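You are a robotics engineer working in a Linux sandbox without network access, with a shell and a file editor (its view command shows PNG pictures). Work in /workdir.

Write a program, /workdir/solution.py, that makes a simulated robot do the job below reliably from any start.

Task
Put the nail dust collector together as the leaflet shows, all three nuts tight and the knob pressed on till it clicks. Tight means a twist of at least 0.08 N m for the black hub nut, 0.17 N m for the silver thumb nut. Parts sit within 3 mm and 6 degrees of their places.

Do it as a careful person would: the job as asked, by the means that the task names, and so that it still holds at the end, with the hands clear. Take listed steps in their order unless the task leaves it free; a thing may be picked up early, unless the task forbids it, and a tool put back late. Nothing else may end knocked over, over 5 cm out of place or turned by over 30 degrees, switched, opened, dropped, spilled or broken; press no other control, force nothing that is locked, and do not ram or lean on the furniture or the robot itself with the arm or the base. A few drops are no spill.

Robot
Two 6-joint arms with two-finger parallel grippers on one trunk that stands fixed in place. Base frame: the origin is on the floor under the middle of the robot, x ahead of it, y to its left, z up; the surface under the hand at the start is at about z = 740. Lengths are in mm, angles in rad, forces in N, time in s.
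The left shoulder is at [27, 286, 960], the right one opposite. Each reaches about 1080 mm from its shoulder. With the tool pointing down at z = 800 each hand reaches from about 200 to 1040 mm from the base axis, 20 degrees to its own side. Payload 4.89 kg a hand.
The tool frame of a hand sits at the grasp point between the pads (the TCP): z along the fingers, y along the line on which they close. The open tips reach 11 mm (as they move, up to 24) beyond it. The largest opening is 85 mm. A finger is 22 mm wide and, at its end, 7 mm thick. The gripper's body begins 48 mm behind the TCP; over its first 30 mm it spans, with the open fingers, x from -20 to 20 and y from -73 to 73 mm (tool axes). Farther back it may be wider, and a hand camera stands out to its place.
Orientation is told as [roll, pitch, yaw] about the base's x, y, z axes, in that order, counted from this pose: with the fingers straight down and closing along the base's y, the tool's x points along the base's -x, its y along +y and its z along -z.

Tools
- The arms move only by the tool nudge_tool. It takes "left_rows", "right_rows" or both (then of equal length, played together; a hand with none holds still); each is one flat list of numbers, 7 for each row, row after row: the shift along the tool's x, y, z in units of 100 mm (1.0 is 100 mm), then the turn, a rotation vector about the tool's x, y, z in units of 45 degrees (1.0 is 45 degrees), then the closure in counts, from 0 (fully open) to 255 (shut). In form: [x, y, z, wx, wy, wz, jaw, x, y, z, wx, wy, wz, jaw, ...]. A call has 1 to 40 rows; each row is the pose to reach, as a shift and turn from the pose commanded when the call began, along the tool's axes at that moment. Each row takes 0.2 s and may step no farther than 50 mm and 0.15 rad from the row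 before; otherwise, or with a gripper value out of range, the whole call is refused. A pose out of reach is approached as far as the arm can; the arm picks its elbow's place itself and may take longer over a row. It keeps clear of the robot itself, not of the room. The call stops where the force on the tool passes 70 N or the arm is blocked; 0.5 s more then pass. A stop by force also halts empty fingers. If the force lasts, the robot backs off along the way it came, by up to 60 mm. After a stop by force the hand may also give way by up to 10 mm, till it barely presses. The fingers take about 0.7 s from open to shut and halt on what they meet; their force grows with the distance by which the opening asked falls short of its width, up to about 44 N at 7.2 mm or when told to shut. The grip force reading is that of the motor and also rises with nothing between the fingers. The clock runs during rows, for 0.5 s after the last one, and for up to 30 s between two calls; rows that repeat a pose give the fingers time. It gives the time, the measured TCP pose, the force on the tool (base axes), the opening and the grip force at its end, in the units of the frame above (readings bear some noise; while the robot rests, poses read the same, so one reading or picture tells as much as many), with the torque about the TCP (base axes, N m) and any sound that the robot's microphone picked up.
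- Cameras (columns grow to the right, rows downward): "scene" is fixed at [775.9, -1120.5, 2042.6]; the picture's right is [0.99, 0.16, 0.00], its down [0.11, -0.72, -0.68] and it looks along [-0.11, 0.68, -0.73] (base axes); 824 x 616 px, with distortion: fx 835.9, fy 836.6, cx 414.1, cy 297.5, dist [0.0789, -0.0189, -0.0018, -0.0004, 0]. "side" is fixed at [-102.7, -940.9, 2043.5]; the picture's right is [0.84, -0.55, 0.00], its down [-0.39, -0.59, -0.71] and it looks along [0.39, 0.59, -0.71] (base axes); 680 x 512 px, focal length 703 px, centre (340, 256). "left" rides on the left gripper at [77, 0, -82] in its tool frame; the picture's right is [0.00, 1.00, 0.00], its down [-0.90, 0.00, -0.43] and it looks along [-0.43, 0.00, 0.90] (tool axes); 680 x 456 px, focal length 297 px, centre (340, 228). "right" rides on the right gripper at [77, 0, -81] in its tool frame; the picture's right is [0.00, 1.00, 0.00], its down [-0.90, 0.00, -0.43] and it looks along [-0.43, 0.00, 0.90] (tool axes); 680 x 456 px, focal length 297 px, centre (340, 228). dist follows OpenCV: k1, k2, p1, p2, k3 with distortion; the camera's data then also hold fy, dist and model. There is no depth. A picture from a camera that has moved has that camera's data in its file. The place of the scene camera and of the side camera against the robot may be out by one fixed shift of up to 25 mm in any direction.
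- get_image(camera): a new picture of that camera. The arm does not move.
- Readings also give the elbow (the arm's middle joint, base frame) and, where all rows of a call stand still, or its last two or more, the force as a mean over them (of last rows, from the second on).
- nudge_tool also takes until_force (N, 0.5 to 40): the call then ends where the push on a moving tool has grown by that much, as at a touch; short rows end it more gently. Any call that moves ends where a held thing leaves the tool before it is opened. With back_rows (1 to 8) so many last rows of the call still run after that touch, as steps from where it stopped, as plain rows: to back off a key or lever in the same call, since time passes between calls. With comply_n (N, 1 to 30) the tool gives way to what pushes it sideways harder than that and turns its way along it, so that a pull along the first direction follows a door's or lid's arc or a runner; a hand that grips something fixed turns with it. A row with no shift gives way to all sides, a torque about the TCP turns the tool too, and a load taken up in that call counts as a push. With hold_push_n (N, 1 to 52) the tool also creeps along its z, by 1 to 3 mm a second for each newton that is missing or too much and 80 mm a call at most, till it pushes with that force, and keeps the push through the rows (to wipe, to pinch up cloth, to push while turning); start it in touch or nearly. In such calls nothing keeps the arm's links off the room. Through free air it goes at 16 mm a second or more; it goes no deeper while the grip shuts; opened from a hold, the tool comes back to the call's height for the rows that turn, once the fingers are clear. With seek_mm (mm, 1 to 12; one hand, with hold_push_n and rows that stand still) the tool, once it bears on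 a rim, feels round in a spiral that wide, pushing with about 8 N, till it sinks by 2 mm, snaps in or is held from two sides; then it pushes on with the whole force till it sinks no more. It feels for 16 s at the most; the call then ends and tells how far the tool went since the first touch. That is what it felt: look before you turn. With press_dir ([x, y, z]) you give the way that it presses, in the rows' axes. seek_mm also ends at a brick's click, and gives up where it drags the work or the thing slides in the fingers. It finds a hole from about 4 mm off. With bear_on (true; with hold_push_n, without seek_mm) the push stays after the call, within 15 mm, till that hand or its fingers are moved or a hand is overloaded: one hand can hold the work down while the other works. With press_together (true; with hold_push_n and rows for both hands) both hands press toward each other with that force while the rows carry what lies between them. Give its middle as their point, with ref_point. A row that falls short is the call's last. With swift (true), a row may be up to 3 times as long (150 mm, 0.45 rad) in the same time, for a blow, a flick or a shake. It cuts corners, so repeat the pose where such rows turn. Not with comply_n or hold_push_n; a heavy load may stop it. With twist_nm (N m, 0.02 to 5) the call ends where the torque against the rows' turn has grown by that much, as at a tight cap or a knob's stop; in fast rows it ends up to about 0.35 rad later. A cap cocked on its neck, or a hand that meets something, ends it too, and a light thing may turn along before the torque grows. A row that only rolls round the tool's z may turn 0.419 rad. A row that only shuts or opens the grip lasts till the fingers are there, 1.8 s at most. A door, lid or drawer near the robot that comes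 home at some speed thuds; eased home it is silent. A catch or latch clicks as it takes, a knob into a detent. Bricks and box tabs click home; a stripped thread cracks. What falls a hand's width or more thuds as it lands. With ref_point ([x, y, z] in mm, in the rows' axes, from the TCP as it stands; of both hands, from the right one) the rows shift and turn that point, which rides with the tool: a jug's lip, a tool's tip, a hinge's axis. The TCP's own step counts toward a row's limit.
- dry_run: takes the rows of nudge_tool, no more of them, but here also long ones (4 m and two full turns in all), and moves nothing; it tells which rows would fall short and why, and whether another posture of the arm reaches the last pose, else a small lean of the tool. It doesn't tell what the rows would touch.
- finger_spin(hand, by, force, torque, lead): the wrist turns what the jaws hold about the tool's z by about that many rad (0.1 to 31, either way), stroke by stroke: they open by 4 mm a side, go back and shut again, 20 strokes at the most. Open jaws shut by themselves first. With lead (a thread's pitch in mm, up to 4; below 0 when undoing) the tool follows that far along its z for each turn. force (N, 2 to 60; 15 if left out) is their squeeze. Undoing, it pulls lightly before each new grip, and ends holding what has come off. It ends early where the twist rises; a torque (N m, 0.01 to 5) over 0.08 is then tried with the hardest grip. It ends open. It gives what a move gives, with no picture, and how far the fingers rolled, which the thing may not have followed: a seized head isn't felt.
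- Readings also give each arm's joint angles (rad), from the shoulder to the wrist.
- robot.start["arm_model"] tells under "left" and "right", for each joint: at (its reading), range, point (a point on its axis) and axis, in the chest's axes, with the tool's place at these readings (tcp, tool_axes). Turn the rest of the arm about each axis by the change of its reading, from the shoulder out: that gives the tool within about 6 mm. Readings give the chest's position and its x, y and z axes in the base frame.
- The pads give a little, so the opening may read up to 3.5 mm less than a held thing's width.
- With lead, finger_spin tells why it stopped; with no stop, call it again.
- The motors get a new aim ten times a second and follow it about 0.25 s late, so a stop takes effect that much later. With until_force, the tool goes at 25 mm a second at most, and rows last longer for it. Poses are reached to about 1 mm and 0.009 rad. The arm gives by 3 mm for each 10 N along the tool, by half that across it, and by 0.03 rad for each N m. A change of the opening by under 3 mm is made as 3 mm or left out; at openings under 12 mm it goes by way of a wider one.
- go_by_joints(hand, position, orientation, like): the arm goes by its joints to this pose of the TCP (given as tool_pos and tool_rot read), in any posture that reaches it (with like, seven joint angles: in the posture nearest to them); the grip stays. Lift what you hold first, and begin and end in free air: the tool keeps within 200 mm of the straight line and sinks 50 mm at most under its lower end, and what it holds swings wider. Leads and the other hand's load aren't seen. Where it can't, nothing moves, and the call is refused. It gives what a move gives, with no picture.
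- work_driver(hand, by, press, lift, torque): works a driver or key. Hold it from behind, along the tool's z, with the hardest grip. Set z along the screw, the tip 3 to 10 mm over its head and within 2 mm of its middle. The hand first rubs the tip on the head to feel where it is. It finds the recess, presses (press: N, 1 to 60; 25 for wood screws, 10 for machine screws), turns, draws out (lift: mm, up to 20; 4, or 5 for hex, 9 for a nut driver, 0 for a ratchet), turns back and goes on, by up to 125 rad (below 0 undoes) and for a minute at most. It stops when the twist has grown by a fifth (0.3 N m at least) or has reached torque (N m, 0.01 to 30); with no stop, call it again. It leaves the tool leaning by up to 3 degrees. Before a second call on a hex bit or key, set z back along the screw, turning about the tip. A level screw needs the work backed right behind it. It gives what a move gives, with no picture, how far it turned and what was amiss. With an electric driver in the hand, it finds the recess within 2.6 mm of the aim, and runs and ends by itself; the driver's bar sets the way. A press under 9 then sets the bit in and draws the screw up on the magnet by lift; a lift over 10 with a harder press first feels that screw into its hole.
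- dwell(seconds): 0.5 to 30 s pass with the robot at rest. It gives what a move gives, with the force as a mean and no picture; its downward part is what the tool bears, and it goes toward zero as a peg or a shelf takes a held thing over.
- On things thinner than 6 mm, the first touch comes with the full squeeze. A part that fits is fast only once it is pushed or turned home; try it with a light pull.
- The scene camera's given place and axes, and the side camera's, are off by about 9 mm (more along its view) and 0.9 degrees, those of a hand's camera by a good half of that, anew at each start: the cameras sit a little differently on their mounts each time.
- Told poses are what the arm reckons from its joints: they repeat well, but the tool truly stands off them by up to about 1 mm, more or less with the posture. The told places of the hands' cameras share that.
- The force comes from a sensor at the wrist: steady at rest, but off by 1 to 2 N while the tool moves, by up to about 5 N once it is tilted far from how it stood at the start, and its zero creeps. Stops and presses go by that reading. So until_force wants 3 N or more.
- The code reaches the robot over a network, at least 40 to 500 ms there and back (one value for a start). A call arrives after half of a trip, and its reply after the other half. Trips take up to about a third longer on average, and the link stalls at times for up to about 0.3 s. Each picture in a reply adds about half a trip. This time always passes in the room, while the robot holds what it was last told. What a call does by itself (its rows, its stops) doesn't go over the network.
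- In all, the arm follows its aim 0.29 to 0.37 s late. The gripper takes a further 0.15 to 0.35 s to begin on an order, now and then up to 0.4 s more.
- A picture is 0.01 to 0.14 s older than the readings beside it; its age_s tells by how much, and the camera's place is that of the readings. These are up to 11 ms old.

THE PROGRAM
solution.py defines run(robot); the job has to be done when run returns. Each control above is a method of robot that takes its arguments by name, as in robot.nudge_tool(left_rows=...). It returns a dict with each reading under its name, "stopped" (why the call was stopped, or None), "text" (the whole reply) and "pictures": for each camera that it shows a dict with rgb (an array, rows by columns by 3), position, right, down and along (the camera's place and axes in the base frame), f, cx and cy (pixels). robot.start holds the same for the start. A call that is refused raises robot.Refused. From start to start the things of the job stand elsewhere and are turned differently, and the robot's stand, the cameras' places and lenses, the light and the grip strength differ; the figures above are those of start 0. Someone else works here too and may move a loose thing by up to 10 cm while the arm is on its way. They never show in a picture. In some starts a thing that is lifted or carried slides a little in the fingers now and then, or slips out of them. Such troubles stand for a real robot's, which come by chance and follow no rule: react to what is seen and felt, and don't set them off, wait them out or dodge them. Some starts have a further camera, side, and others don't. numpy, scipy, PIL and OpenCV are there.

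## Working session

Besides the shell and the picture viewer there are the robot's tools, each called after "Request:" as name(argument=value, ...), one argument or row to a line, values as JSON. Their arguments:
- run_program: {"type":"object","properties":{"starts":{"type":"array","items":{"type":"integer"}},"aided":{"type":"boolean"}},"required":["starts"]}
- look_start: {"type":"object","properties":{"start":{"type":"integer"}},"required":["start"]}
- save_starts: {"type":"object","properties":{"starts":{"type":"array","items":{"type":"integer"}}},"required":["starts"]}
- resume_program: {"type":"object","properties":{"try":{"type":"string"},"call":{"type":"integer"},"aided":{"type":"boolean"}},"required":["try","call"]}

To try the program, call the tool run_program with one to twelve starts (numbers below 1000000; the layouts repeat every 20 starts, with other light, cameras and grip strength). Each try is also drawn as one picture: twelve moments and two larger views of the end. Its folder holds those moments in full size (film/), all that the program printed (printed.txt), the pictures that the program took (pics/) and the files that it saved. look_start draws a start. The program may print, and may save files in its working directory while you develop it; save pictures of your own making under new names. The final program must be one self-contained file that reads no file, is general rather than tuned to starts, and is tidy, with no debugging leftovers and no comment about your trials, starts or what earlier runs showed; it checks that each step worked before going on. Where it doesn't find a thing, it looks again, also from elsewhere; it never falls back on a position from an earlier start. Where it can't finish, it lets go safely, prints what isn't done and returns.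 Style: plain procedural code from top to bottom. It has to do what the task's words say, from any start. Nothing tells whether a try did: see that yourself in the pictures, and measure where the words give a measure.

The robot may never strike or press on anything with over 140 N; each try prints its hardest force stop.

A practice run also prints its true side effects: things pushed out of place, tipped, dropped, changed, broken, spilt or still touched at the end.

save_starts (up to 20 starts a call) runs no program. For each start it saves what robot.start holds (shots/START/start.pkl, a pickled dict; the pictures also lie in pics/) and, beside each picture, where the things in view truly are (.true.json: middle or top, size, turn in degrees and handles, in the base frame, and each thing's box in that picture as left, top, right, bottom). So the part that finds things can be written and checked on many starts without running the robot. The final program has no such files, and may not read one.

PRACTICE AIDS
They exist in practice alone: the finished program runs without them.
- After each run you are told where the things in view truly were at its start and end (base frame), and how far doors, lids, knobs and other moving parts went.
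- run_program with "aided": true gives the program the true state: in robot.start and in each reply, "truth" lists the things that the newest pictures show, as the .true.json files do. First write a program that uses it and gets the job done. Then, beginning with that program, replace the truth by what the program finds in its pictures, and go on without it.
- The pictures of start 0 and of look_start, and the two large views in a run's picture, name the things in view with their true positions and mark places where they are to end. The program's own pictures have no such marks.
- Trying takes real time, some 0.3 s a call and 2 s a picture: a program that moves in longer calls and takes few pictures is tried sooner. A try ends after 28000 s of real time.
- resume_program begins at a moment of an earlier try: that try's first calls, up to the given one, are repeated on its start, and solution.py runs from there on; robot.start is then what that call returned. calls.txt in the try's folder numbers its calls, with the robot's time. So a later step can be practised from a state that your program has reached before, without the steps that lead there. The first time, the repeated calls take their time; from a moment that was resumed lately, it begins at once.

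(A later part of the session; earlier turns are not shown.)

View /workdir/dev/m1.png

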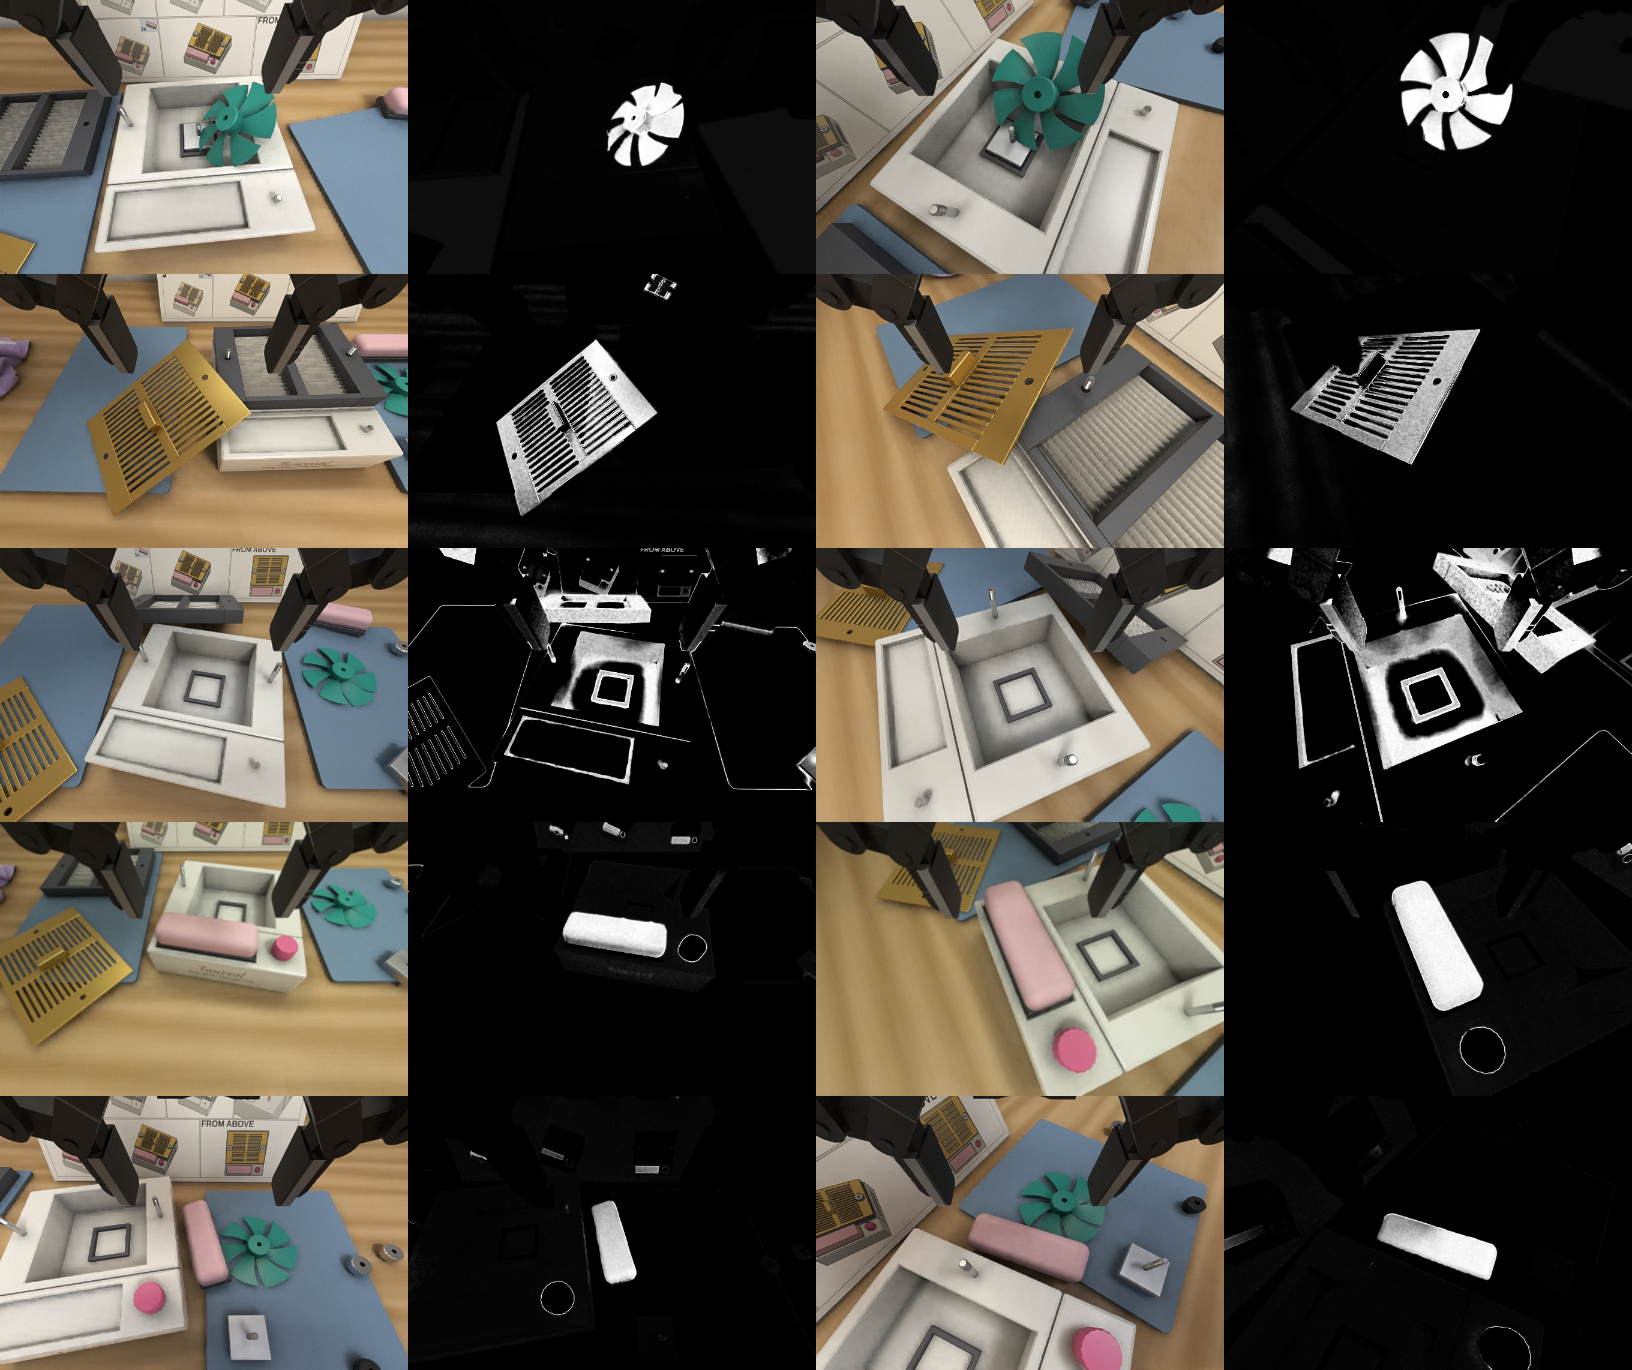

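```bash
cd /workdir; wc -l dev/*.py; cat dev/a_core.py
```

```text
   612 dev/a_core.py
   211 dev/b_find.py
    14 dev/ba.py
    41 dev/ba2.py
   201 dev/c_look.py
    24 dev/cases.py
    16 dev/chk.py
   494 dev/d_handle.py
    78 dev/exp1.py
   157 dev/exp2.py
    77 dev/exp3.py
    12 dev/fing.py
    86 dev/geo.py
    59 dev/geo2.py
    29 dev/lib0.py
    16 dev/mont.py
    13 dev/names.py
    12 dev/o1.py
    47 dev/off.py
    28 dev/reach.py
    12 dev/summ.py
    17 dev/t1.py
    13 dev/t10.py
    13 dev/t11.py
    11 dev/t12.py
     6 dev/t13.py
     8 dev/t14.py
    21 dev/t2.py
     7 dev/t3.py
     2 dev/t4.py
    14 dev/t5.py
    24 dev/t6.py
    38 dev/t7.py
    19 dev/t8.py
    17 dev/t9.py
    16 dev/v.py
    50 dev/z_log.py
    31 dev/zz_drop.py
  2546 total
"""Puts the nail dust collector together in the order of its leaflet.

Poses are 4 x 4 matrices in the base frame (mm).  A part's frame has its origin in the middle
of its underside; the housing's lies under the middle of the fan well, x along the two studs.
"""
from types import SimpleNamespace as Record

import cv2
import numpy as np
from scipy.optimize import least_squares
from scipy.spatial.transform import Rotation

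UP = np.array([0.0, 0.0, 1.0])
TOOL_DOWN = np.diag([-1.0, 1.0, -1.0])
CAMERA_AXES = np.array([[0.0, -0.90283, -0.43], [1.0, 0.0, 0.0], [0.0, -0.43, 0.90283]])
CAMERA_PLACE = np.array([77.05, 0.0, -81.7])
OPEN = 86.0
SHUT = 0.0
REACH = 805.0
SWING = 2.2
CLEAR = 104.0

job = Record()
arms = {}


class Trouble(Exception):
    """A go at a step that went wrong."""


class HousingMoved(Trouble):
    def __str__(self):
        return "the housing is not where it was"


class Slipped(Trouble):
    def __str__(self):
        return "it slipped out of the fingers"


class Lost(Trouble):
    """A part that no picture shows."""


# ---------------------------------------------------------------- poses

def pose(place=(0, 0, 0), axes=None):
    result = np.eye(4)
    result[:3, 3] = place
    if axes is not None:
        result[:3, :3] = axes
    return result


def turn(vector):
    return Rotation.from_rotvec(vector).as_matrix()


def turn_of(axes):
    return Rotation.from_matrix(axes[:3, :3]).as_rotvec()


def flat(place, yaw=0.0):
    return pose(place, turn(UP * yaw))


def inverse(frame):
    return pose(-frame[:3, 3] @ frame[:3, :3], frame[:3, :3].T)


def apply(frame, points):
    return np.asarray(points, float) @ frame[:3, :3].T + frame[:3, 3]


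def shifted(frame, by):
    return pose(frame[:3, 3] + by, frame[:3, :3])


def at_height(frame, z):
    return shifted(frame, UP * (z - frame[2, 3]))


def wrap(angle, period=2 * np.pi):
    return (angle + period / 2) % period - period / 2


def yaw_of(frame):
    """Heading of a part or of a tool, taken from its y axis."""
    return np.arctan2(-frame[0, 1], frame[1, 1])


def tilt_of(frame):
    return np.arccos(min(1.0, frame[2, 2]))


def tool_axes(yaw, pitch=0.0):
    return turn(UP * yaw) @ turn([0, pitch, 0]) @ TOOL_DOWN


def leaning(axis):
    """The smallest turn that takes straight up to this axis."""
    side = np.cross(UP, axis)
    size = np.linalg.norm(side)
    return turn((side / size if size > 1e-9 else np.array([1.0, 0, 0])) * np.arctan2(size, axis[2]))


# ---------------------------------------------------------------- the arms

def send(control, **arguments):
    """Makes a call and keeps its readings."""
    job.reply = getattr(job.robot, control)(**arguments)
    job.heard += str(job.reply.get("heard") or "")
    return job.reply


def reading(hand, name):
    return np.array(job.reply[f"{hand}_{name}"], float)


def told_pose(hand):
    return pose(reading(hand, "tool_pos"), Rotation.from_euler("xyz", reading(hand, "tool_rot")).as_matrix() @ TOOL_DOWN)


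def tool_pose(hand):
    """The tool's pose, in the frame that this hand's camera measures in."""
    return shifted(told_pose(hand), arms[hand].bias)


def counts(gap):
    return float(np.clip(round((86.5 - gap) / 0.34), 0, 255)) if gap < OPEN else 0.0


def tip_depth(gap):
    """How far the finger tips reach beyond the TCP at this opening."""
    return np.sqrt(57.15 ** 2 - (gap / 2 - 5.8) ** 2) - 33.5


def between(start, goal, share):
    """A pose on the way; the heading never passes through the wrist's stop at half a turn."""
    yaw0, yaw1 = yaw_of(start), yaw_of(goal)
    rest0, rest1 = turn(-UP * yaw0) @ start[:3, :3], turn(-UP * yaw1) @ goal[:3, :3]
    axes = turn(UP * (yaw0 + share * (yaw1 - yaw0))) @ turn(share * turn_of(rest1 @ rest0.T)) @ rest0
    return pose(start[:3, 3] + share * (goal[:3, 3] - start[:3, 3]), axes)


def leg(start, goal, step, angle_step):
    middle = between(start, goal, 0.5)
    angle = sum(np.linalg.norm(turn_of(inverse(a) @ b)) for a, b in ((start, middle), (middle, goal)))
    count = int(max(1, np.ceil(np.linalg.norm(goal[:3, 3] - start[:3, 3]) / step), np.ceil(angle / angle_step)))
    return [between(start, goal, (i + 1) / count) for i in range(count)]


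def move(hand, *goals, gap=None, step=45.0, rest=0, **options):
    """Takes the tool through these poses.  Tells whether a touch that was asked for ended it."""
    arm = arms[hand]
    arm.gap = arm.gap if gap is None else gap
    poses = [arm.aim]
    for goal in goals:
        poses += leg(poses[-1], goal, step, 0.135)
    poses = poses[1:] + poses[-1:] * rest
    while poses:
        rows, start = [], arm.aim
        while poses and len(rows) < 40 * 7 and (not rows or np.linalg.norm(rows[-4:-1]) < 3.2):
            arm.aim, poses = poses[0], poses[1:]
            change = inverse(start) @ arm.aim
            rows += [*(change[:3, 3] / 100), *(turn_of(change) / (np.pi / 4)), counts(arm.gap)]
        reply = send("nudge_tool", **{f"{hand}_rows": [round(float(x), 6) for x in rows]}, **options)
        if "as much as was asked" in (reply["stopped"] or ""):
            way = arm.aim[:3, 3] - start[:3, 3]
            arm.aim = shifted(arm.aim, way * (way @ (tool_pose(hand) - arm.aim)[:3, 3]) / max(way @ way, 1e-9))
            arm.doubt[2, 2] += 2.0
            return True
        if reply["stopped"] or "out of reach" in reply["text"]:
            reset_aim(hand)
            if "left the tool" in (reply["stopped"] or ""):
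                raise Slipped
            raise Trouble(reply["stopped"] or "a pose is out of reach")
    return False


def reset_aim(hand):
    """After a stop, the commanded pose is only known to lie near the measured one."""
    arm = arms[hand]
    arm.aim, arm.doubt = tool_pose(hand), np.diag([1.0] * 3 + [0.012] * 3) ** 2
    arm.rested = arm.aim[:3, 3]


def refine_aim(hand):
    """Rows count from the commanded pose, so a Kalman filter keeps track of it whenever the hand rests in free air."""
    arm, tool = arms[hand], tool_pose(hand)
    lever = np.eye(6)
    lever[:3, 3:] = np.cross(np.eye(3), arm.aim[:3, 3] - arm.rested).T
    doubt = lever @ arm.doubt @ lever.T + np.diag([0.12] * 3 + [0.0003] * 3) ** 2
    gain = doubt @ np.linalg.inv(doubt + np.diag([0.3] * 3 + [0.005] * 3) ** 2)
    change = gain @ np.r_[(tool - arm.aim)[:3, 3], turn_of(tool @ inverse(arm.aim))]
    arm.aim = pose(arm.aim[:3, 3] + change[:3], turn(change[3:]) @ arm.aim[:3, :3])
    arm.doubt, arm.rested = doubt - gain @ doubt, arm.aim[:3, 3]


def lower(hand, z, force=6, step=5.0):
    """Goes straight down to this height, or to a touch.  Tells whether it touched."""
    return move(hand, at_height(arms[hand].aim, z), step=step, until_force=force)


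def travel(hand, goal, gap=None, step=45.0):
    """Goes to a pose in free air, no lower than either end, and comes to rest there."""
    arm = arms[hand]
    rise = goal[2, 3] - arm.aim[2, 3]
    move(hand, *[within_reach(hand, at_height(arm.aim, goal[2, 3]))] * int(rise > 20), goal, gap=gap, step=step, rest=1)
    refine_aim(hand)


def set_gap(hand, gap):
    move(hand, arms[hand].aim, gap=gap)
    return float(reading(hand, "finger_gap"))


def stretch(hand, tool):
    """How far the arm's two long links must reach for this pose of the tool."""
    arm = arms[hand]
    wrist = tool[:3, 3] - 242 * tool[:3, 2] - arm.shoulder
    bearing = np.arctan2(wrist[1], wrist[0]) + arm.side * np.arcsin(min(1, 134 / np.hypot(*wrist[:2])))
    across = np.array([-np.sin(bearing), np.cos(bearing), 0])
    link = np.cross(tool[:3, 2], across)
    return np.linalg.norm(wrist + arm.side * 134 * across - 100 * link / np.linalg.norm(link))


def within_reach(hand, tool):
    inward = (arms[hand].shoulder - tool[:3, 3]) * [1, 1, 0]
    while stretch(hand, tool) > REACH:
        tool = shifted(tool, 3 * inward / np.linalg.norm(inward))
    return tool


def reaches(hand, place):
    return stretch(hand, pose([*place[:2], job.table + CLEAR + 35], TOOL_DOWN)) < REACH


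def park(hand):
    travel(hand, pose([450, 520 * arms[hand].side, job.table + 210], TOOL_DOWN))
    arms[hand].parked = True


def call_on(hand):
    """Gets the other arm out of the way of this one."""
    for other in arms:
        if other != hand and not arms[other].parked:
            park(other)
    arms[hand].parked = False


# ---------------------------------------------------------------- pictures

def make_view(hand, shot, gap):
    left, _, right = np.linalg.svd(np.array([shot["right"], shot["down"], shot["along"]], float).T)
    rgb = np.asarray(shot["rgb"], np.float32)
    smooth = cv2.GaussianBlur(rgb, (0, 0), 0.7)
    view = Record(hand=hand, told=pose(shot["position"], left @ right), rgb=smooth, gap=gap, focal=shot["f"],
                  centre=np.array([shot["cx"], shot["cy"]]) - 0.5, fields={})
    view.covered = cover(view, [apply(view_tool(view), hull) for hull in gripper_hulls(gap)])
    return view


def look(hand):
    shot = job.robot.get_image(camera=hand)["pictures"][hand]
    return make_view(hand, shot, float(reading(hand, "finger_gap")))


def view_camera(view):
    return view.told @ arms[view.hand].mount


def view_tool(view):
    return view.told @ inverse(pose(arms[view.hand].camera_place, CAMERA_AXES))


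def project(view, points):
    local = apply(inverse(view_camera(view)), points)
    return local[..., :2] / np.maximum(local[..., 2:], 1.0) * view.focal + view.centre


def box_corners(x0, x1, y0, y1, z0, z1):
    return np.array([(x, y, z) for x in (x0, x1) for y in (y0, y1) for z in (z0, z1)], float)


def gripper_hulls(gap):
    """Convex pieces of the gripper in the tool frame."""
    half, tip = gap / 2, tip_depth(gap)
    finger = [box_corners(-11, 11, half, half + 7.5, tip - 38, tip),
              box_corners(-8, 8, half, half + 14, tip - 45, tip - 6),
              np.vstack([box_corners(-15, 15, half - 1, half + 33, tip - 56, tip - 40), box_corners(-20, 20, 5, 66, -75, -62)])]
    return finger + [hull * [1, -1, 1] for hull in finger] + [box_corners(-20, 20, -35, 35, -75, -48)]


def cover(view, hulls, margin=3):
    """The part of the picture that these convex bodies hide."""
    mask = np.zeros(view.rgb.shape[:2], np.uint8)
    for hull in hulls:
        outline = np.clip(project(view, hull), -5000, 5000).astype(np.int32)
        cv2.fillConvexPoly(mask, cv2.convexHull(outline), 1)
    return cv2.dilate(mask, np.ones((2 * margin + 1,) * 2, np.uint8)) > 0


def in_sight(view, pixels, covered=None):
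    covered = view.covered if covered is None else covered
    limit = np.array(covered.shape[::-1]) - 4
    inside = ((pixels > 3) & (pixels < limit)).all(-1)
    index = np.clip(pixels + 0.5, 0, limit).astype(int)
    return inside & ~covered[index[..., 1], index[..., 0]]


def sample(image, pixels):
    pixels = pixels.astype(np.float32)
    return cv2.remap(image, pixels[..., 0], pixels[..., 1], cv2.INTER_LINEAR, borderMode=cv2.BORDER_REPLICATE)


# ---------------------------------------------------------------- edge models
# An edge sample is a point, a tangent (anticlockwise from above) and a shade:
# 1 where the inside is the brighter side, -1 where it is the darker, 0 where that varies.

def line(a, b, spacing, shade=0, trim=2.0):
    a, b = np.array(a, float), np.array(b, float)
    length = np.linalg.norm(b - a)
    along = np.linspace(trim, length - trim, max(2, int(length / spacing)))[:, None]
    return np.c_[a + along * (b - a) / length, np.tile([*((b - a) / length), shade], (len(along), 1))]


def rectangle(x0, x1, y0, y1, z, spacing, shade=0, trim=3.0):
    corners = [(x0, y0, z), (x1, y0, z), (x1, y1, z), (x0, y1, z)]
    return np.vstack([line(corners[i - 1], corners[i], spacing, shade, trim) for i in range(4)])


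def square(half, z, spacing, shade=0):
    return rectangle(-half, half, -half, half, z, spacing, shade)


def circle(radius, z, count, shade=0, x=0.0, y=0.0):
    angle = np.arange(count) * 2 * np.pi / count
    zero = np.zeros(count)
    return np.c_[x + radius * np.cos(angle), y + radius * np.sin(angle), zero + z, -np.sin(angle), np.cos(angle), zero, zero + shade]


def flanks(radius, z0, z1, eye, spacing, shade=0, x=0.0, y=0.0):
    """The two lines at which an upright cylinder turns away from the eye."""
    bearing = np.arctan2(eye[1] - y, eye[0] - x)
    distance = np.hypot(eye[0] - x, eye[1] - y)
    if distance < 1.5 * radius:
        return np.zeros((0, 7))
    spread = np.arccos(radius / distance)
    a, b = [(x + radius * np.cos(t), y + radius * np.sin(t)) for t in (bearing + spread, bearing - spread)]
    return np.vstack([line((*a, z0), (*a, z1), spacing, shade, 1.0), line((*b, z1), (*b, z0), spacing, shade, 1.0)])


def faces_eye(edges, eye):
    towards = eye - edges[:, :3]
    return towards[:, 0] * edges[:, 4] - towards[:, 1] * edges[:, 3] > 0


def near(edges, eye):
    return edges[faces_eye(edges, eye)]


def far(edges, eye):
    return edges[~faces_eye(edges, eye)]


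def in_the_open(points, eye, boxes):
    """Which points lie behind none of the boxes."""
    ray = (eye - points)[:, None]
    ray[np.abs(ray) < 1e-9] = 1e-9
    boxes = np.array(boxes, float)
    low, high = (boxes[:, 0::2] + 0.5 - points[:, None]) / ray, (boxes[:, 1::2] - 0.5 - points[:, None]) / ray
    return (np.maximum(low, high).min(2) < np.maximum(np.minimum(low, high).max(2), 0)).all(1)


def unhidden(edges, eye, boxes):
    return edges[in_the_open(edges[:, :3], eye, boxes)] if boxes else edges


def behind_disc(edges, eye, radius, z):
    share = (z - edges[:, 2]) / (eye[2] - edges[:, 2])
    crossing = edges[:, :2] + share[:, None] * (eye[:2] - edges[:, :2])
    return (share > 1e-6) & (share < 1) & (np.hypot(*crossing.T) < radius)


RIM = 53.0
OUTLINE = (-94.3, 94.3, -125.5, 71.1)
WELL = 60.5
WELL_FLOOR = 8.0
RECESS = (-85.3, 36.8, -118.5, -77.1)
RECESS_FLOOR = 47.0
STUD_X = 78.7
STUD_TOP = 88.0
STEM = (66.5, -98.0)
STEM_TOP = 63.0
WALLS = [(OUTLINE[0], -WELL, -70, OUTLINE[3], 0, RIM), (WELL, OUTLINE[1], -70, OUTLINE[3], 0, RIM),
         (*OUTLINE[:2], WELL, OUTLINE[3], 0, RIM), (*OUTLINE[:2], RECESS[3], -WELL, 0, RIM)]
DECK = (*OUTLINE[:3], -WELL, 0, RECESS_FLOOR)
BODY = WALLS + [(*OUTLINE[:3], -WELL, 0, RIM), (*OUTLINE, 0, 13), (STEM[0] - 5, STEM[0] + 5, STEM[1] - 5, STEM[1] + 5, 0, STEM_TOP),
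                *[(x - 5, x + 5, -5, 5, 0, STUD_TOP) for x in (-STUD_X, STUD_X)]]
FILTER_FLOOR = 54.0
GRILLE_FLOOR = 74.0


def fitted(name):
    return any(seat.part.name == name for seat in job.taken)


def fitted_bulk(above=0.0):
    """Boxes round the fitted parts that reach over this height."""
    return [box for seat in job.taken for box in seat.bulk if box[5] > above]


def clear_of_housing(points, eye):
    """Which of these base-frame points the housing does not hide."""
    to_housing = inverse(job.housing)
    return in_the_open(apply(to_housing, points), apply(to_housing, eye), WALLS + [DECK] + fitted_bulk(RIM))


def housing_edges(eye):
    edges = [rectangle(*OUTLINE, RIM, 7, 1, 5), square(WELL, RIM, 7, -1), rectangle(*RECESS, RIM, 7, -1)]
    if not fitted("motor"):
        edges += [far(square(26.2, 13, 4, -1), eye), near(square(26.2, 8.5, 4, -1), eye),
                  near(square(20.8, 13, 4, 1), eye), far(square(20.8, 8.3, 4, 1), eye)]
    for x in (-STUD_X, STUD_X):
        edges.append(flanks(3, 78, STUD_TOP - 1, eye, 1, 0, x) if fitted("filter") else flanks(3, RIM + 1, 76, eye, 3, -1, x))
    return unhidden(np.vstack(edges), eye, WALLS + fitted_bulk())


def assembly_edges(eye):
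    """The housing with whatever covers it."""
    for name, model, z in (("grille", grille_edges, GRILLE_FLOOR), ("filter", filter_edges, FILTER_FLOOR)):
        if fitted(name):
            lid = model(eye - UP * z) + [0, 0, z, 0, 0, 0, 0]
            return np.vstack([housing_edges(eye), unhidden(lid, eye, fitted_bulk(80))])
    return housing_edges(eye)


def motor_edges(eye):
    corners = [line((x, y, 0), (x, y, 14), 3) for x in (-19.8, 19.8) for y in (-19.8, 19.8)] * int(eye[2] < 0.5 * np.hypot(*eye[:2]))
    edges = np.vstack([square(19.85, 13.8, 2.5), square(20, 0.3, 4), flanks(3, 15, 40, eye, 2), *corners])
    return unhidden(edges, eye, [(-20, 20, -20, 20, 0.1, 14)])


def fan_edges(eye):
    return np.vstack([circle(14.5, 16, 36), circle(3.15, 16, 20, -1)])


def nut_edges(eye, radius, height, shade):
    """A knurled head with a hole, on a narrower collar."""
    top = circle(radius - 0.9, height, 40)
    lower, collar = circle(radius - 0.2, 4.2, 30, shade * np.sign(eye[2] - 4.2)), circle(8.0, 0, 24, shade * np.sign(eye[2]))
    sides = [flanks(radius - 0.2, 4, height - 1, eye, 1.5, shade)]
    if eye[2] > height:
        collar = near(collar, eye)
        rim = circle(radius - 0.3, height - 0.6, 40, shade)
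        edges = [near(top, eye), far(rim, eye), circle(3.15, height, 20, -1), near(lower, eye),
                 collar[~behind_disc(collar, eye, radius + 0.3, 4.2)]]
    elif eye[2] < 0:
        edges = [near(top, eye), circle(3.15, 0, 20, 1), collar, lower[~behind_disc(lower, eye, 8.4, 0)]]
    else:
        edges = [near(top, eye), near(lower, eye), near(collar, eye)]
    return np.vstack(edges + sides)


def hub_nut_edges(eye):
    return nut_edges(eye, 11.0, 13.0, -1)


def thumb_nut_edges(eye):
    return nut_edges(eye, 12.4, 14.0, 0)


def knob_edges(eye):
    top, bottom = circle(12.1, 17, 40), circle(13.1, 0.2, 40)
    rim = circle(12.8, 16.5, 40)
    if eye[2] > 17:
        return np.vstack([near(top, eye), far(rim, eye), near(bottom, eye), flanks(13.2, 0, 16, eye, 1.5)])
    return np.vstack([near(top, eye), bottom if eye[2] < 0 else near(bottom, eye), flanks(13.2, 0, 16, eye, 1.5)])


def filter_edges(eye):
    return np.vstack([far(rectangle(-92, 92, -67, 67, 20, 5, -1), eye), near(rectangle(-92, 92, -67, 67, 0, 7, -1), eye),
                      near(rectangle(-92, 92, -67, 67, 20, 7), eye),
                      rectangle(6, 64.7, -61, 61, 20, 6), rectangle(-64.7, -6, -61, 61, 20, 6),
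                      circle(3.7, 20, 16, -1, -STUD_X), circle(3.7, 20, 16, -1, STUD_X)])


def grille_edges(eye):
    return np.vstack([rectangle(-92, 92, -67, 67, 2.5, 4), rectangle(-5, 5, -18, 18, 18, 3, 0, 1.5),
                      circle(3.7, 2.5, 16, 0, -STUD_X), circle(3.7, 2.5, 16, 0, STUD_X)])


PAD_ROUND = 8.0


def pad_edges(eye):
    """The black base, and the outline of the cushion, whose edges are rounded."""
    cushion = rectangle(-59.5 + PAD_ROUND, 59.5 - PAD_ROUND, -19.5 + PAD_ROUND, 19.5 - PAD_ROUND, 33 - PAD_ROUND, 3, 0, 1.0)
    cushion = far(cushion, eye)
    normal = np.cross(cushion[:, 3:6], eye - cushion[:, :3])
    cushion[:, :3] += PAD_ROUND * normal / np.linalg.norm(normal, axis=1)[:, None]
    return np.vstack([cushion, near(rectangle(-58.8, 58.8, -18.7, 18.7, 0.5, 4, -1), eye)])


# ---------------------------------------------------------------- fitting models to pictures

def seen_edges(model, frame, view, hide=None):
    """The model's samples in the picture: base-frame points, pixels, outward normals and shades."""
    edges = model(apply(inverse(frame), view_camera(view)[:3, 3]))
    points = apply(frame, edges[:, :3])
    pixels = project(view, points)
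    tangent = project(view, apply(frame, edges[:, :3] + 0.1 * edges[:, 3:6])) - pixels
    normals = np.c_[-tangent[:, 1], tangent[:, 0]] / (np.linalg.norm(tangent, axis=1)[:, None] + 1e-12)
    keep = in_sight(view, pixels, None if hide is None else view.covered | hide)
    return points[keep], pixels[keep], normals[keep], edges[keep, 6]


def find_edges(view, pixels, normals, shades, span):
    """Offset along its normal, and contrast, of the best edge near each pixel."""
    offsets = np.arange(-span - 1, span + 1.01, 0.5)
    across = pixels[:, None] + offsets[None, :, None] * normals[:, None]
    along = np.c_[normals[:, 1], -normals[:, 0]][:, None]
    profile = sum(sample(view.rgb, across + k * along) for k in (-1, 0, 1)) / 3
    change = profile[:, 2:] - profile[:, :-2]
    contrast = np.linalg.norm(change, axis=2) * (change.sum(2) * shades[:, None] <= 0)
    before, middle, after = contrast[:, :-2], contrast[:, 1:-1], contrast[:, 2:]
    merit = np.sqrt(middle) * ((middle >= before) & (middle > after)) * np.exp(-0.7 * (offsets[2:-2] / span) ** 2)
    pick = np.arange(len(pixels)), merit.argmax(1)
    fraction = 0.25 * (before[pick] - after[pick]) / np.minimum(before[pick] - 2 * middle[pick] + after[pick], -1e-6)
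    return offsets[2:-2][pick[1]] + np.clip(fraction, -0.5, 0.5), middle[pick] * (merit[pick] > 0)


def fit(model, guess, views, loose, spans=(4, 3, 2, 1.5, 1.5), hide=None, mount=False):
    """Moves a model onto the edges in the views.

    loose: how far the guess may be out along x, y, z (mm) and about them (rad).  With mount, the
    camera's seat on its hand is solved for as well.  Gives the pose and the share of edges found.
    """
    arm = arms[views[0].hand]
    frame, support = guess.copy(), 0.0
    stiffness = 1 / np.r_[loose, [8.0] * 3, [0.02] * 3][:12 if mount else 6]
    for span in spans:
        slopes, offsets, weights, total = [], [], [], 0
        for view in views:
            camera, samples = view_camera(view), seen_edges(model, frame, view, hide)
            total += len(samples[0])
            if model not in (housing_edges, assembly_edges):
                keep = clear_of_housing(samples[0], camera[:3, 3])
                samples = [values[keep] for values in samples]
            points, pixels, normals, shades = samples
            if len(points) < 4:
                continue
            offset, contrast = find_edges(view, pixels, normals, shades, span)
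            local = apply(inverse(camera), points)
            slope = np.c_[normals, -np.sum(normals * local[:, :2], 1) / local[:, 2]] * view.focal / local[:, 2:]
            outer = slope @ camera[:3, :3].T
            slopes.append(np.c_[outer, np.cross(points - frame[:3, 3], outer), -slope, np.cross(slope, local)][:, :len(stiffness)])
            offsets.append(offset)
            weights.append(np.clip((contrast - 2.5) / 8, 0, 1))
        if sum(map(len, offsets)) < 12:
            return guess.copy(), 0.0
        slopes, offsets, weights = np.vstack(slopes), np.concatenate(offsets), np.concatenate(weights)
        drift = np.r_[frame[:3, 3] - guess[:3, 3], turn_of(frame[:3, :3] @ guess[:3, :3].T), arm.mount[:3, 3], turn_of(arm.mount)]
        change = np.zeros(len(stiffness))
        for scale in (span / 2, span / 3, span / 4, span / 4):
            robust = weights / (1 + ((offsets - slopes @ change) / scale) ** 2)
            change = np.linalg.solve(slopes.T @ (slopes * robust[:, None]) + np.diag(stiffness ** 2),
                                     slopes.T @ (robust * offsets) - stiffness ** 2 * drift[:len(stiffness)])
        frame = pose(frame[:3, 3] + change[:3], turn(change[3:6]) @ frame[:3, :3])
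        if mount:
            arm.mount = arm.mount @ pose(change[6:9], turn(change[9:]))
        support = float(np.sum((np.abs(offsets - slopes @ change) < 0.9) * np.minimum(1, 3 * weights)) / max(len(offsets), total / 2))
    return frame, support


def edge_field(view, blur):
    """For each pixel, the direction of the edge there as a doubled angle; short where the edge is faint."""
    if blur not in view.fields:
        dx, dy = (cv2.Sobel(view.rgb, cv2.CV_32F, *order) / 8 for order in ((1, 0), (0, 1)))
        xx, yy, xy = (dx * dx).sum(2), (dy * dy).sum(2), (dx * dy).sum(2)
        field = np.dstack([xx - yy, 2 * xy]) / (xx + yy + 5.0 ** 2)[..., None] * ~view.covered[..., None]
        view.fields[blur] = cv2.GaussianBlur(field.astype(np.float32), (0, 0), blur)
    return view.fields[blur]


def patch(reach, step):
    """Level shifts that cover a disc."""
    ticks = np.arange(-(reach // step), reach // step + 1) * step
    return np.array([(x, y, 0.0) for x in ticks for y in ticks if np.hypot(x, y) <= reach])


def edge_scores(model, frame, views, shifts, blur, hide=None):
    """How well the model's edges run along those in the pictures, for each shift of this pose."""
    total, count = np.zeros(len(shifts)), 0
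    for view in views:
        points, _, normals, _ = seen_edges(model, frame, view, hide)
        if len(points):
            to_camera = inverse(view_camera(view))
            local = apply(to_camera, points).astype(np.float32) + (shifts @ to_camera[:3, :3].T).astype(np.float32)[:, None]
            pixels = local[..., :2] * (np.float32(view.focal) / local[..., 2:]) + view.centre.astype(np.float32)
            doubled = np.c_[normals[:, 0] ** 2 - normals[:, 1] ** 2, 2 * normals[:, 0] * normals[:, 1]]
            total += sample(edge_field(view, blur), pixels).reshape(len(shifts), -1) @ doubled.ravel().astype(np.float32)
            count += len(points)
    return total / (count + 20)


def slide(model, guesses, views, shifts, blur=1.0, hide=None):
    """Tries the model at each guess with each shift.  Gives the pose that matches best, and its score."""
    scores = np.array([edge_scores(model, frame, views, shifts, blur, hide) for frame in guesses])
    guess, shift = np.unravel_index(scores.argmax(), scores.shape)
    return (shifted(guesses[guess], shifts[shift]) if scores.max() > 0 else guesses[0]), scores.max()
```

```bash
cd /workdir; cat dev/b_find.py
```

```text
# ---------------------------------------------------------------- the parts
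# colour: log(red / green), log(blue / green), their spread, and the range of log brightness against the table.
# size: radius of the whole part; face: height of what shows that colour, and its share of that circle.
# period: the turn after which the part looks the same, 0 for a round one.
# width, top, depth: what the fingers take, how high that reaches, and how far down they go on it.

def define(name, edges, colour, size, face, period, width=0.0, top=0.0, depth=0.0):
    return Record(name=name, edges=edges, colour=colour, size=size, face=face, period=period, width=width, top=top, depth=depth)


BOARD_TOP = 8.0
WOOD = (0.2, -0.33, 0.08, -0.9, 2.0)
BOARD = (-0.15, 0.13, 0.07, -0.8, 2.0)
HOUSING = define("housing", assembly_edges, (0.0, 0.0, 0.06, -0.2, 2.0), 135.0, (RIM, 0.75), 2 * np.pi)
MOTOR = define("motor", motor_edges, (0.0, 0.02, 0.06, -0.4, 2.0), 29.0, (14.0, 0.75), np.pi / 2, 40.0, 14.0, 9.0)
FAN = define("fan", fan_edges, (-0.85, -0.07, 0.3, -1.0, 2.0), 53.0, (14.0, 0.65), 0.0, 30.0, 16.0, 5.0)
HUB_NUT = define("hub nut", hub_nut_edges, (0.0, 0.0, 0.12, -9.0, -0.5), 12.0, (12.0, 0.8), 0.0, 22.0, 13.0, 8.0)
FILTER = define("filter", filter_edges, (0.0, 0.02, 0.07, -1.2, 0.0), 114.0, (20.0, 0.5), np.pi, 12.0, 20.0, 9.0)
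GRILLE = define("grille", grille_edges, (0.18, -0.58, 0.09, -0.8, 2.0), 114.0, (3.0, 0.25), np.pi, 11.0, 18.0, 10.0)
THUMB_NUT = define("thumb nut", thumb_nut_edges, (0.04, -0.04, 0.085, -1.2, 2.0), 13.5, (13.0, 0.8), 0.0, 24.6, 14.0, 9.0)
KNOB = define("knob", knob_edges, (0.72, 0.33, 0.2, -1.6, 2.0), 15.0, (15.0, 0.9), 0.0, 26.0, 17.0, 11.0)
PAD = define("pad", pad_edges, (0.2, 0.04, 0.07, -0.5, 2.0), 63.0, (28.0, 0.45), np.pi, 39.0, 33.0, 12.0)

LEVEL = (5, 5, 3, 1e-3, 1e-3, 0.1)
FREE = (4, 4, 4, 0.3, 0.3, 0.3)
IN_HAND = (1, 1, 1, 0.03, 0.03, 0.03)
GRID = 2.0
AREA = np.dstack(np.meshgrid(np.arange(330, 980, GRID), np.arange(-740, 800, GRID), indexing="ij"))


# ---------------------------------------------------------------- finding things

def likeness(view, colour):
    """For each pixel, from 0 to 1, how well it matches a colour.  The table's wood gives the white balance."""
    red, blue, spread, darkest, brightest = colour
    arm, logs = arms[view.hand], np.log(view.rgb + 4)
    if arm.balance is None:
        shown = logs[~view.covered]
        warmth = shown[:, 0] - shown[:, 2]
        arm.balance = np.median(shown[warmth > np.percentile(warmth, 80) - 0.15], 0) - [WOOD[0], 0, WOOD[1]]
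    levels = logs - (arm.balance + [red, 0, blue]).astype(np.float32)
    # A channel near white may be clipped, and truly brighter than it reads.
    levels = np.minimum(levels + 0.012 * np.clip(view.rgb - 238, 0, 10), levels.max(2, keepdims=True))
    green = levels[..., 1]
    match = np.exp(-((levels[..., 0] - green) ** 2 + (levels[..., 2] - green) ** 2) / (2 * spread ** 2))
    return match * np.clip(np.minimum(green - darkest, brightest - green) / 0.2 + 0.5, 0, 1)


def bareness(view):
    """For each pixel, how well it matches the bare table or a bare parts board."""
    return np.maximum(likeness(view, WOOD), likeness(view, BOARD))


def level_pixels(view, z, grid=AREA):
    return project(view, np.dstack([grid, np.full(grid.shape[:2], z)]))


def disc_mean(values, seen, outer, inner=0.0):
    """The mean of what is seen in a disc or ring round each grid point; less where little of it is seen."""
    ticks = np.arange(-(outer // GRID), outer // GRID + 1) * GRID
    radius = np.hypot(ticks[:, None], ticks)
    kernel = ((radius <= outer) & (radius >= inner)).astype(np.float32)
    total, count = (cv2.filter2D(x.astype(np.float32), -1, kernel, borderType=cv2.BORDER_CONSTANT) for x in (values * seen, seen))
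    return total / np.maximum(count, 0.7 * kernel.sum())


def stand_out(part, view, image, pixels):
    """How much higher an image reads where the part would be than round it, for each point of a level grid."""
    seen, values = in_sight(view, pixels), sample(image, pixels)
    return (disc_mean(values, seen, 0.88 * part.size) - disc_mean(values, seen, part.size + 13, part.size + 4)) / part.face[1]


def peaks(score, places, spacing, count, least):
    """The places with the highest scores, and those scores."""
    found = []
    while len(found) < count and score.max() > least:
        place = places[np.unravel_index(score.argmax(), score.shape)]
        found.append((place, min(1.0, score.max())))
        score = score * (np.linalg.norm(places - place, axis=-1) > spacing)
    return found


def blobs(part, view, wanted):
    """The places on the table, among the wanted ones, where the part's colour stands out most."""
    pixels, bare = level_pixels(view, job.table + BOARD_TOP / 2 + part.face[0]), bareness(view)
    score = wanted * stand_out(part, view, 1 - bare if part is HOUSING and fitted("filter") else likeness(view, part.colour), pixels)
    if part.size < 30:
        score *= np.clip(0.4 + 1.5 * disc_mean(sample(bare, pixels), in_sight(view, pixels), part.size + 13, part.size + 4), 0, 1)
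    return peaks(score, AREA, 1.2 * part.size, 2 if part.size > 50 else 4, 0.25)


def middle_of(part, frame):
    return apply(frame, (0, (OUTLINE[2] + OUTLINE[3]) / 2 if part is HOUSING else 0, part.top / 2))


def centred(part, middle, axes):
    return pose(middle, axes) @ pose((0, 0, -part.top / 2))


def spun(frame, angles, about):
    return [frame @ pose(about) @ flat((0, 0, 0), angle) @ pose(-about) for angle in angles]


def match_upright(part, place, view, reach):
    """The upright pose near this place that suits the picture best, and the share of its edges found."""
    middle = middle_of(part, np.eye(4)) * [1, 1, 0]
    step = 4.0 if part.size > 100 else 2.0
    angles = np.arange(0, part.period, 1.3 * step / part.size) if part.period else [0.0]
    frame, _ = slide(part.edges, spun(pose(place - middle), angles, middle), [view], patch(reach, step), step / 2)
    angles = np.arange(-2, 3) * 0.4 * step / part.size if part.period else [0.0]
    frame, _ = slide(part.edges, spun(frame, angles, middle), [view], patch(step, step / 3))
    return fit(part.edges, frame, [view], LEVEL)


def apart(place, other):
    return np.linalg.norm(np.asarray(place)[..., :2] - np.asarray(other)[:2], axis=-1)


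def sightings(part, view, wanted):
    """Poses at which this picture may show the part standing on the table, each with its merit."""
    found, floor = [], job.table + (0 if part is HOUSING else BOARD_TOP / 2)
    for place, colour in blobs(part, view, wanted):
        frame, support = match_upright(part, np.array([*place, floor]), view, 4 + part.size * (0.5 if part is GRILLE else 0.25))
        found.append((frame, colour * support))
    return found


def attitudes(part, yaw, wide):
    """The ways in which a part may lie, roughly at this heading."""
    tilts = [0, 22, 45, 68, 90, 125, 158, 180] if part.size < 30 else [0, 11, 22, 33, 44] if wide else [0, 8, 16, 25]
    turns = np.arange(-4, 5) * 7 if wide else np.array([-4, 0, 4])
    found = []
    for tilt in np.radians(tilts):
        count = max(1, int(15 * np.sin(tilt) + 3 * (0 < tilt < 3)))
        for bearing in np.arange(count) * 2 * np.pi / count:
            lean = turn(tilt * np.array([np.cos(bearing), np.sin(bearing), 0]))
            headings = yaw + turns / part.size if part.period and (part.size > 30 or tilt < 0.5) else [bearing]
            found += [lean @ turn(UP * heading) for heading in headings]
    return found


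def match_any(part, guess, views, wide=False):
    """The pose near a guess, at any lean, that suits pictures from several sides best, and the share of its edges found."""
    step = 1.7 if part.size < 30 else part.size / 22 if wide else 2.5
    shifts = np.vstack([patch(4 * step, step) + UP * step * k for k in range(-4, 5)])
    middle = middle_of(part, guess)
    tries = [slide(part.edges, [centred(part, middle, axes)], views, shifts, step)
             for axes in attitudes(part, yaw_of(guess), wide)]
    starts = [guess] + [frame for frame, _ in sorted(tries, key=lambda item: -item[1])[:16 if wide else 8]]
    spans = (8, 6, 5) * (step > 3) + (4, 3, 3, 2, 2, 1.5, 1.5)
    return max((fit(part.edges, frame, views, FREE, spans) for frame in starts), key=lambda item: item[1])


def terrain(places):
    """How high the housing and what is fitted to it stand over the table at these places."""
    local = apply(inverse(job.housing), np.dstack([places, np.zeros(places.shape[:2])]))
    return np.max([box[5] * within(local[..., :2], box[:4]) for box in BODY + fitted_bulk()], 0)


def within(points, box, margin=0.0):
    return ((points > np.array(box[0::2]) - margin) & (points < np.array(box[1::2]) + margin)).all(-1)


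def at_a_fitted_nut(places):
    """Which places lie by a thumb nut that is on already."""
    nuts = [apart(places, apply(job.housing, seat.place)) < 14 for seat in job.taken if seat.part is THUMB_NUT]
    return np.any(nuts + [np.zeros(places.shape[:-1], bool)], 0)


def lies_free(part, frame, views):
    """Whether bare table, a board or the housing lies round a pose, as it does not round a picture on the leaflet."""
    ring = circle(part.size + 12, job.table + BOARD_TOP / 2, 24, 0, *middle_of(part, frame)[:2])[None, :, :3]
    bare = [(sample(bareness(view), project(view, ring)) > 0.2) & in_sight(view, project(view, ring)) for view in views]
    return np.mean(np.any(bare + [terrain(ring[..., :2]) > 0], 0))


def hunt(part, views, last):
    """Searches pictures from several sides for a part that may have fallen anywhere round its last pose.

    It shows by its colour, or, if that is the housing's, by its edges.  Gives its pose and a merit.
    """
    ticks = np.arange(-190, 191, GRID)
    grid = last[:2, 3] + np.dstack(np.meshgrid(ticks, ticks, indexing="ij"))
    heights = np.arange(6, 110, 6.0)
    over = heights[:, None, None] - terrain(grid) - part.top / 2
    wanted = (over > -8) & (over < 12 + 0.6 * part.size) & (apart(grid, last[:3, 3]) < 150) & ~at_a_fitted_nut(grid)
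    places = np.stack([np.dstack([grid, np.full(grid.shape[:2], job.table + z)]) for z in heights])
    colours = [likeness(view, part.colour) for view in views]
    score = np.mean([[stand_out(part, view, colour, project(view, level)) for level in places] for view, colour in zip(views, colours)], 0)
    spots = peaks(score * wanted, places, 0.8 * part.size, 3 if part.size < 30 else 1, 0.08)
    on_housing = places[:, ::2, ::2][(wanted & (over < 16) & (terrain(grid) > 0) & (terrain(grid) <= RIM))[:, ::2, ::2]]
    if part in (MOTOR, THUMB_NUT) and len(on_housing):
        nearest = on_housing[apart(on_housing, last[:3, 3]).argmin()]
        score = np.max([edge_scores(part.edges, centred(part, nearest, axes), views, on_housing - nearest, 2.5)
                        for axes in attitudes(part, yaw_of(last), True)], 0)
        spots += peaks(score, on_housing, 12, 5, 0.0)
    found = []
    for place, merit in spots:
        frame, support = match_any(part, centred(part, place, flat(place, yaw_of(last))[:3, :3]), views, True)
        trace(f"hunt {place} {merit:.2f} free {lies_free(part, frame, views):.2f}", frame, support)
        found.append((frame, (support + 0.2 * merit) * credit(part, frame, views)))
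    return max(found, key=lambda item: item[1], default=(last, 0.0))


def credit(part, frame, views):
    """From 0 to 1, how far a match at this pose is to be believed."""
    if at_a_fitted_nut(frame[:3, 3]) or sum(apart(tool[:3, 3], middle_of(part, frame)) < 30 for tool in job.misses) > 3:
        return 0.0
    return min(1.0, 0.45 + 0.7 * lies_free(part, frame, views))
```

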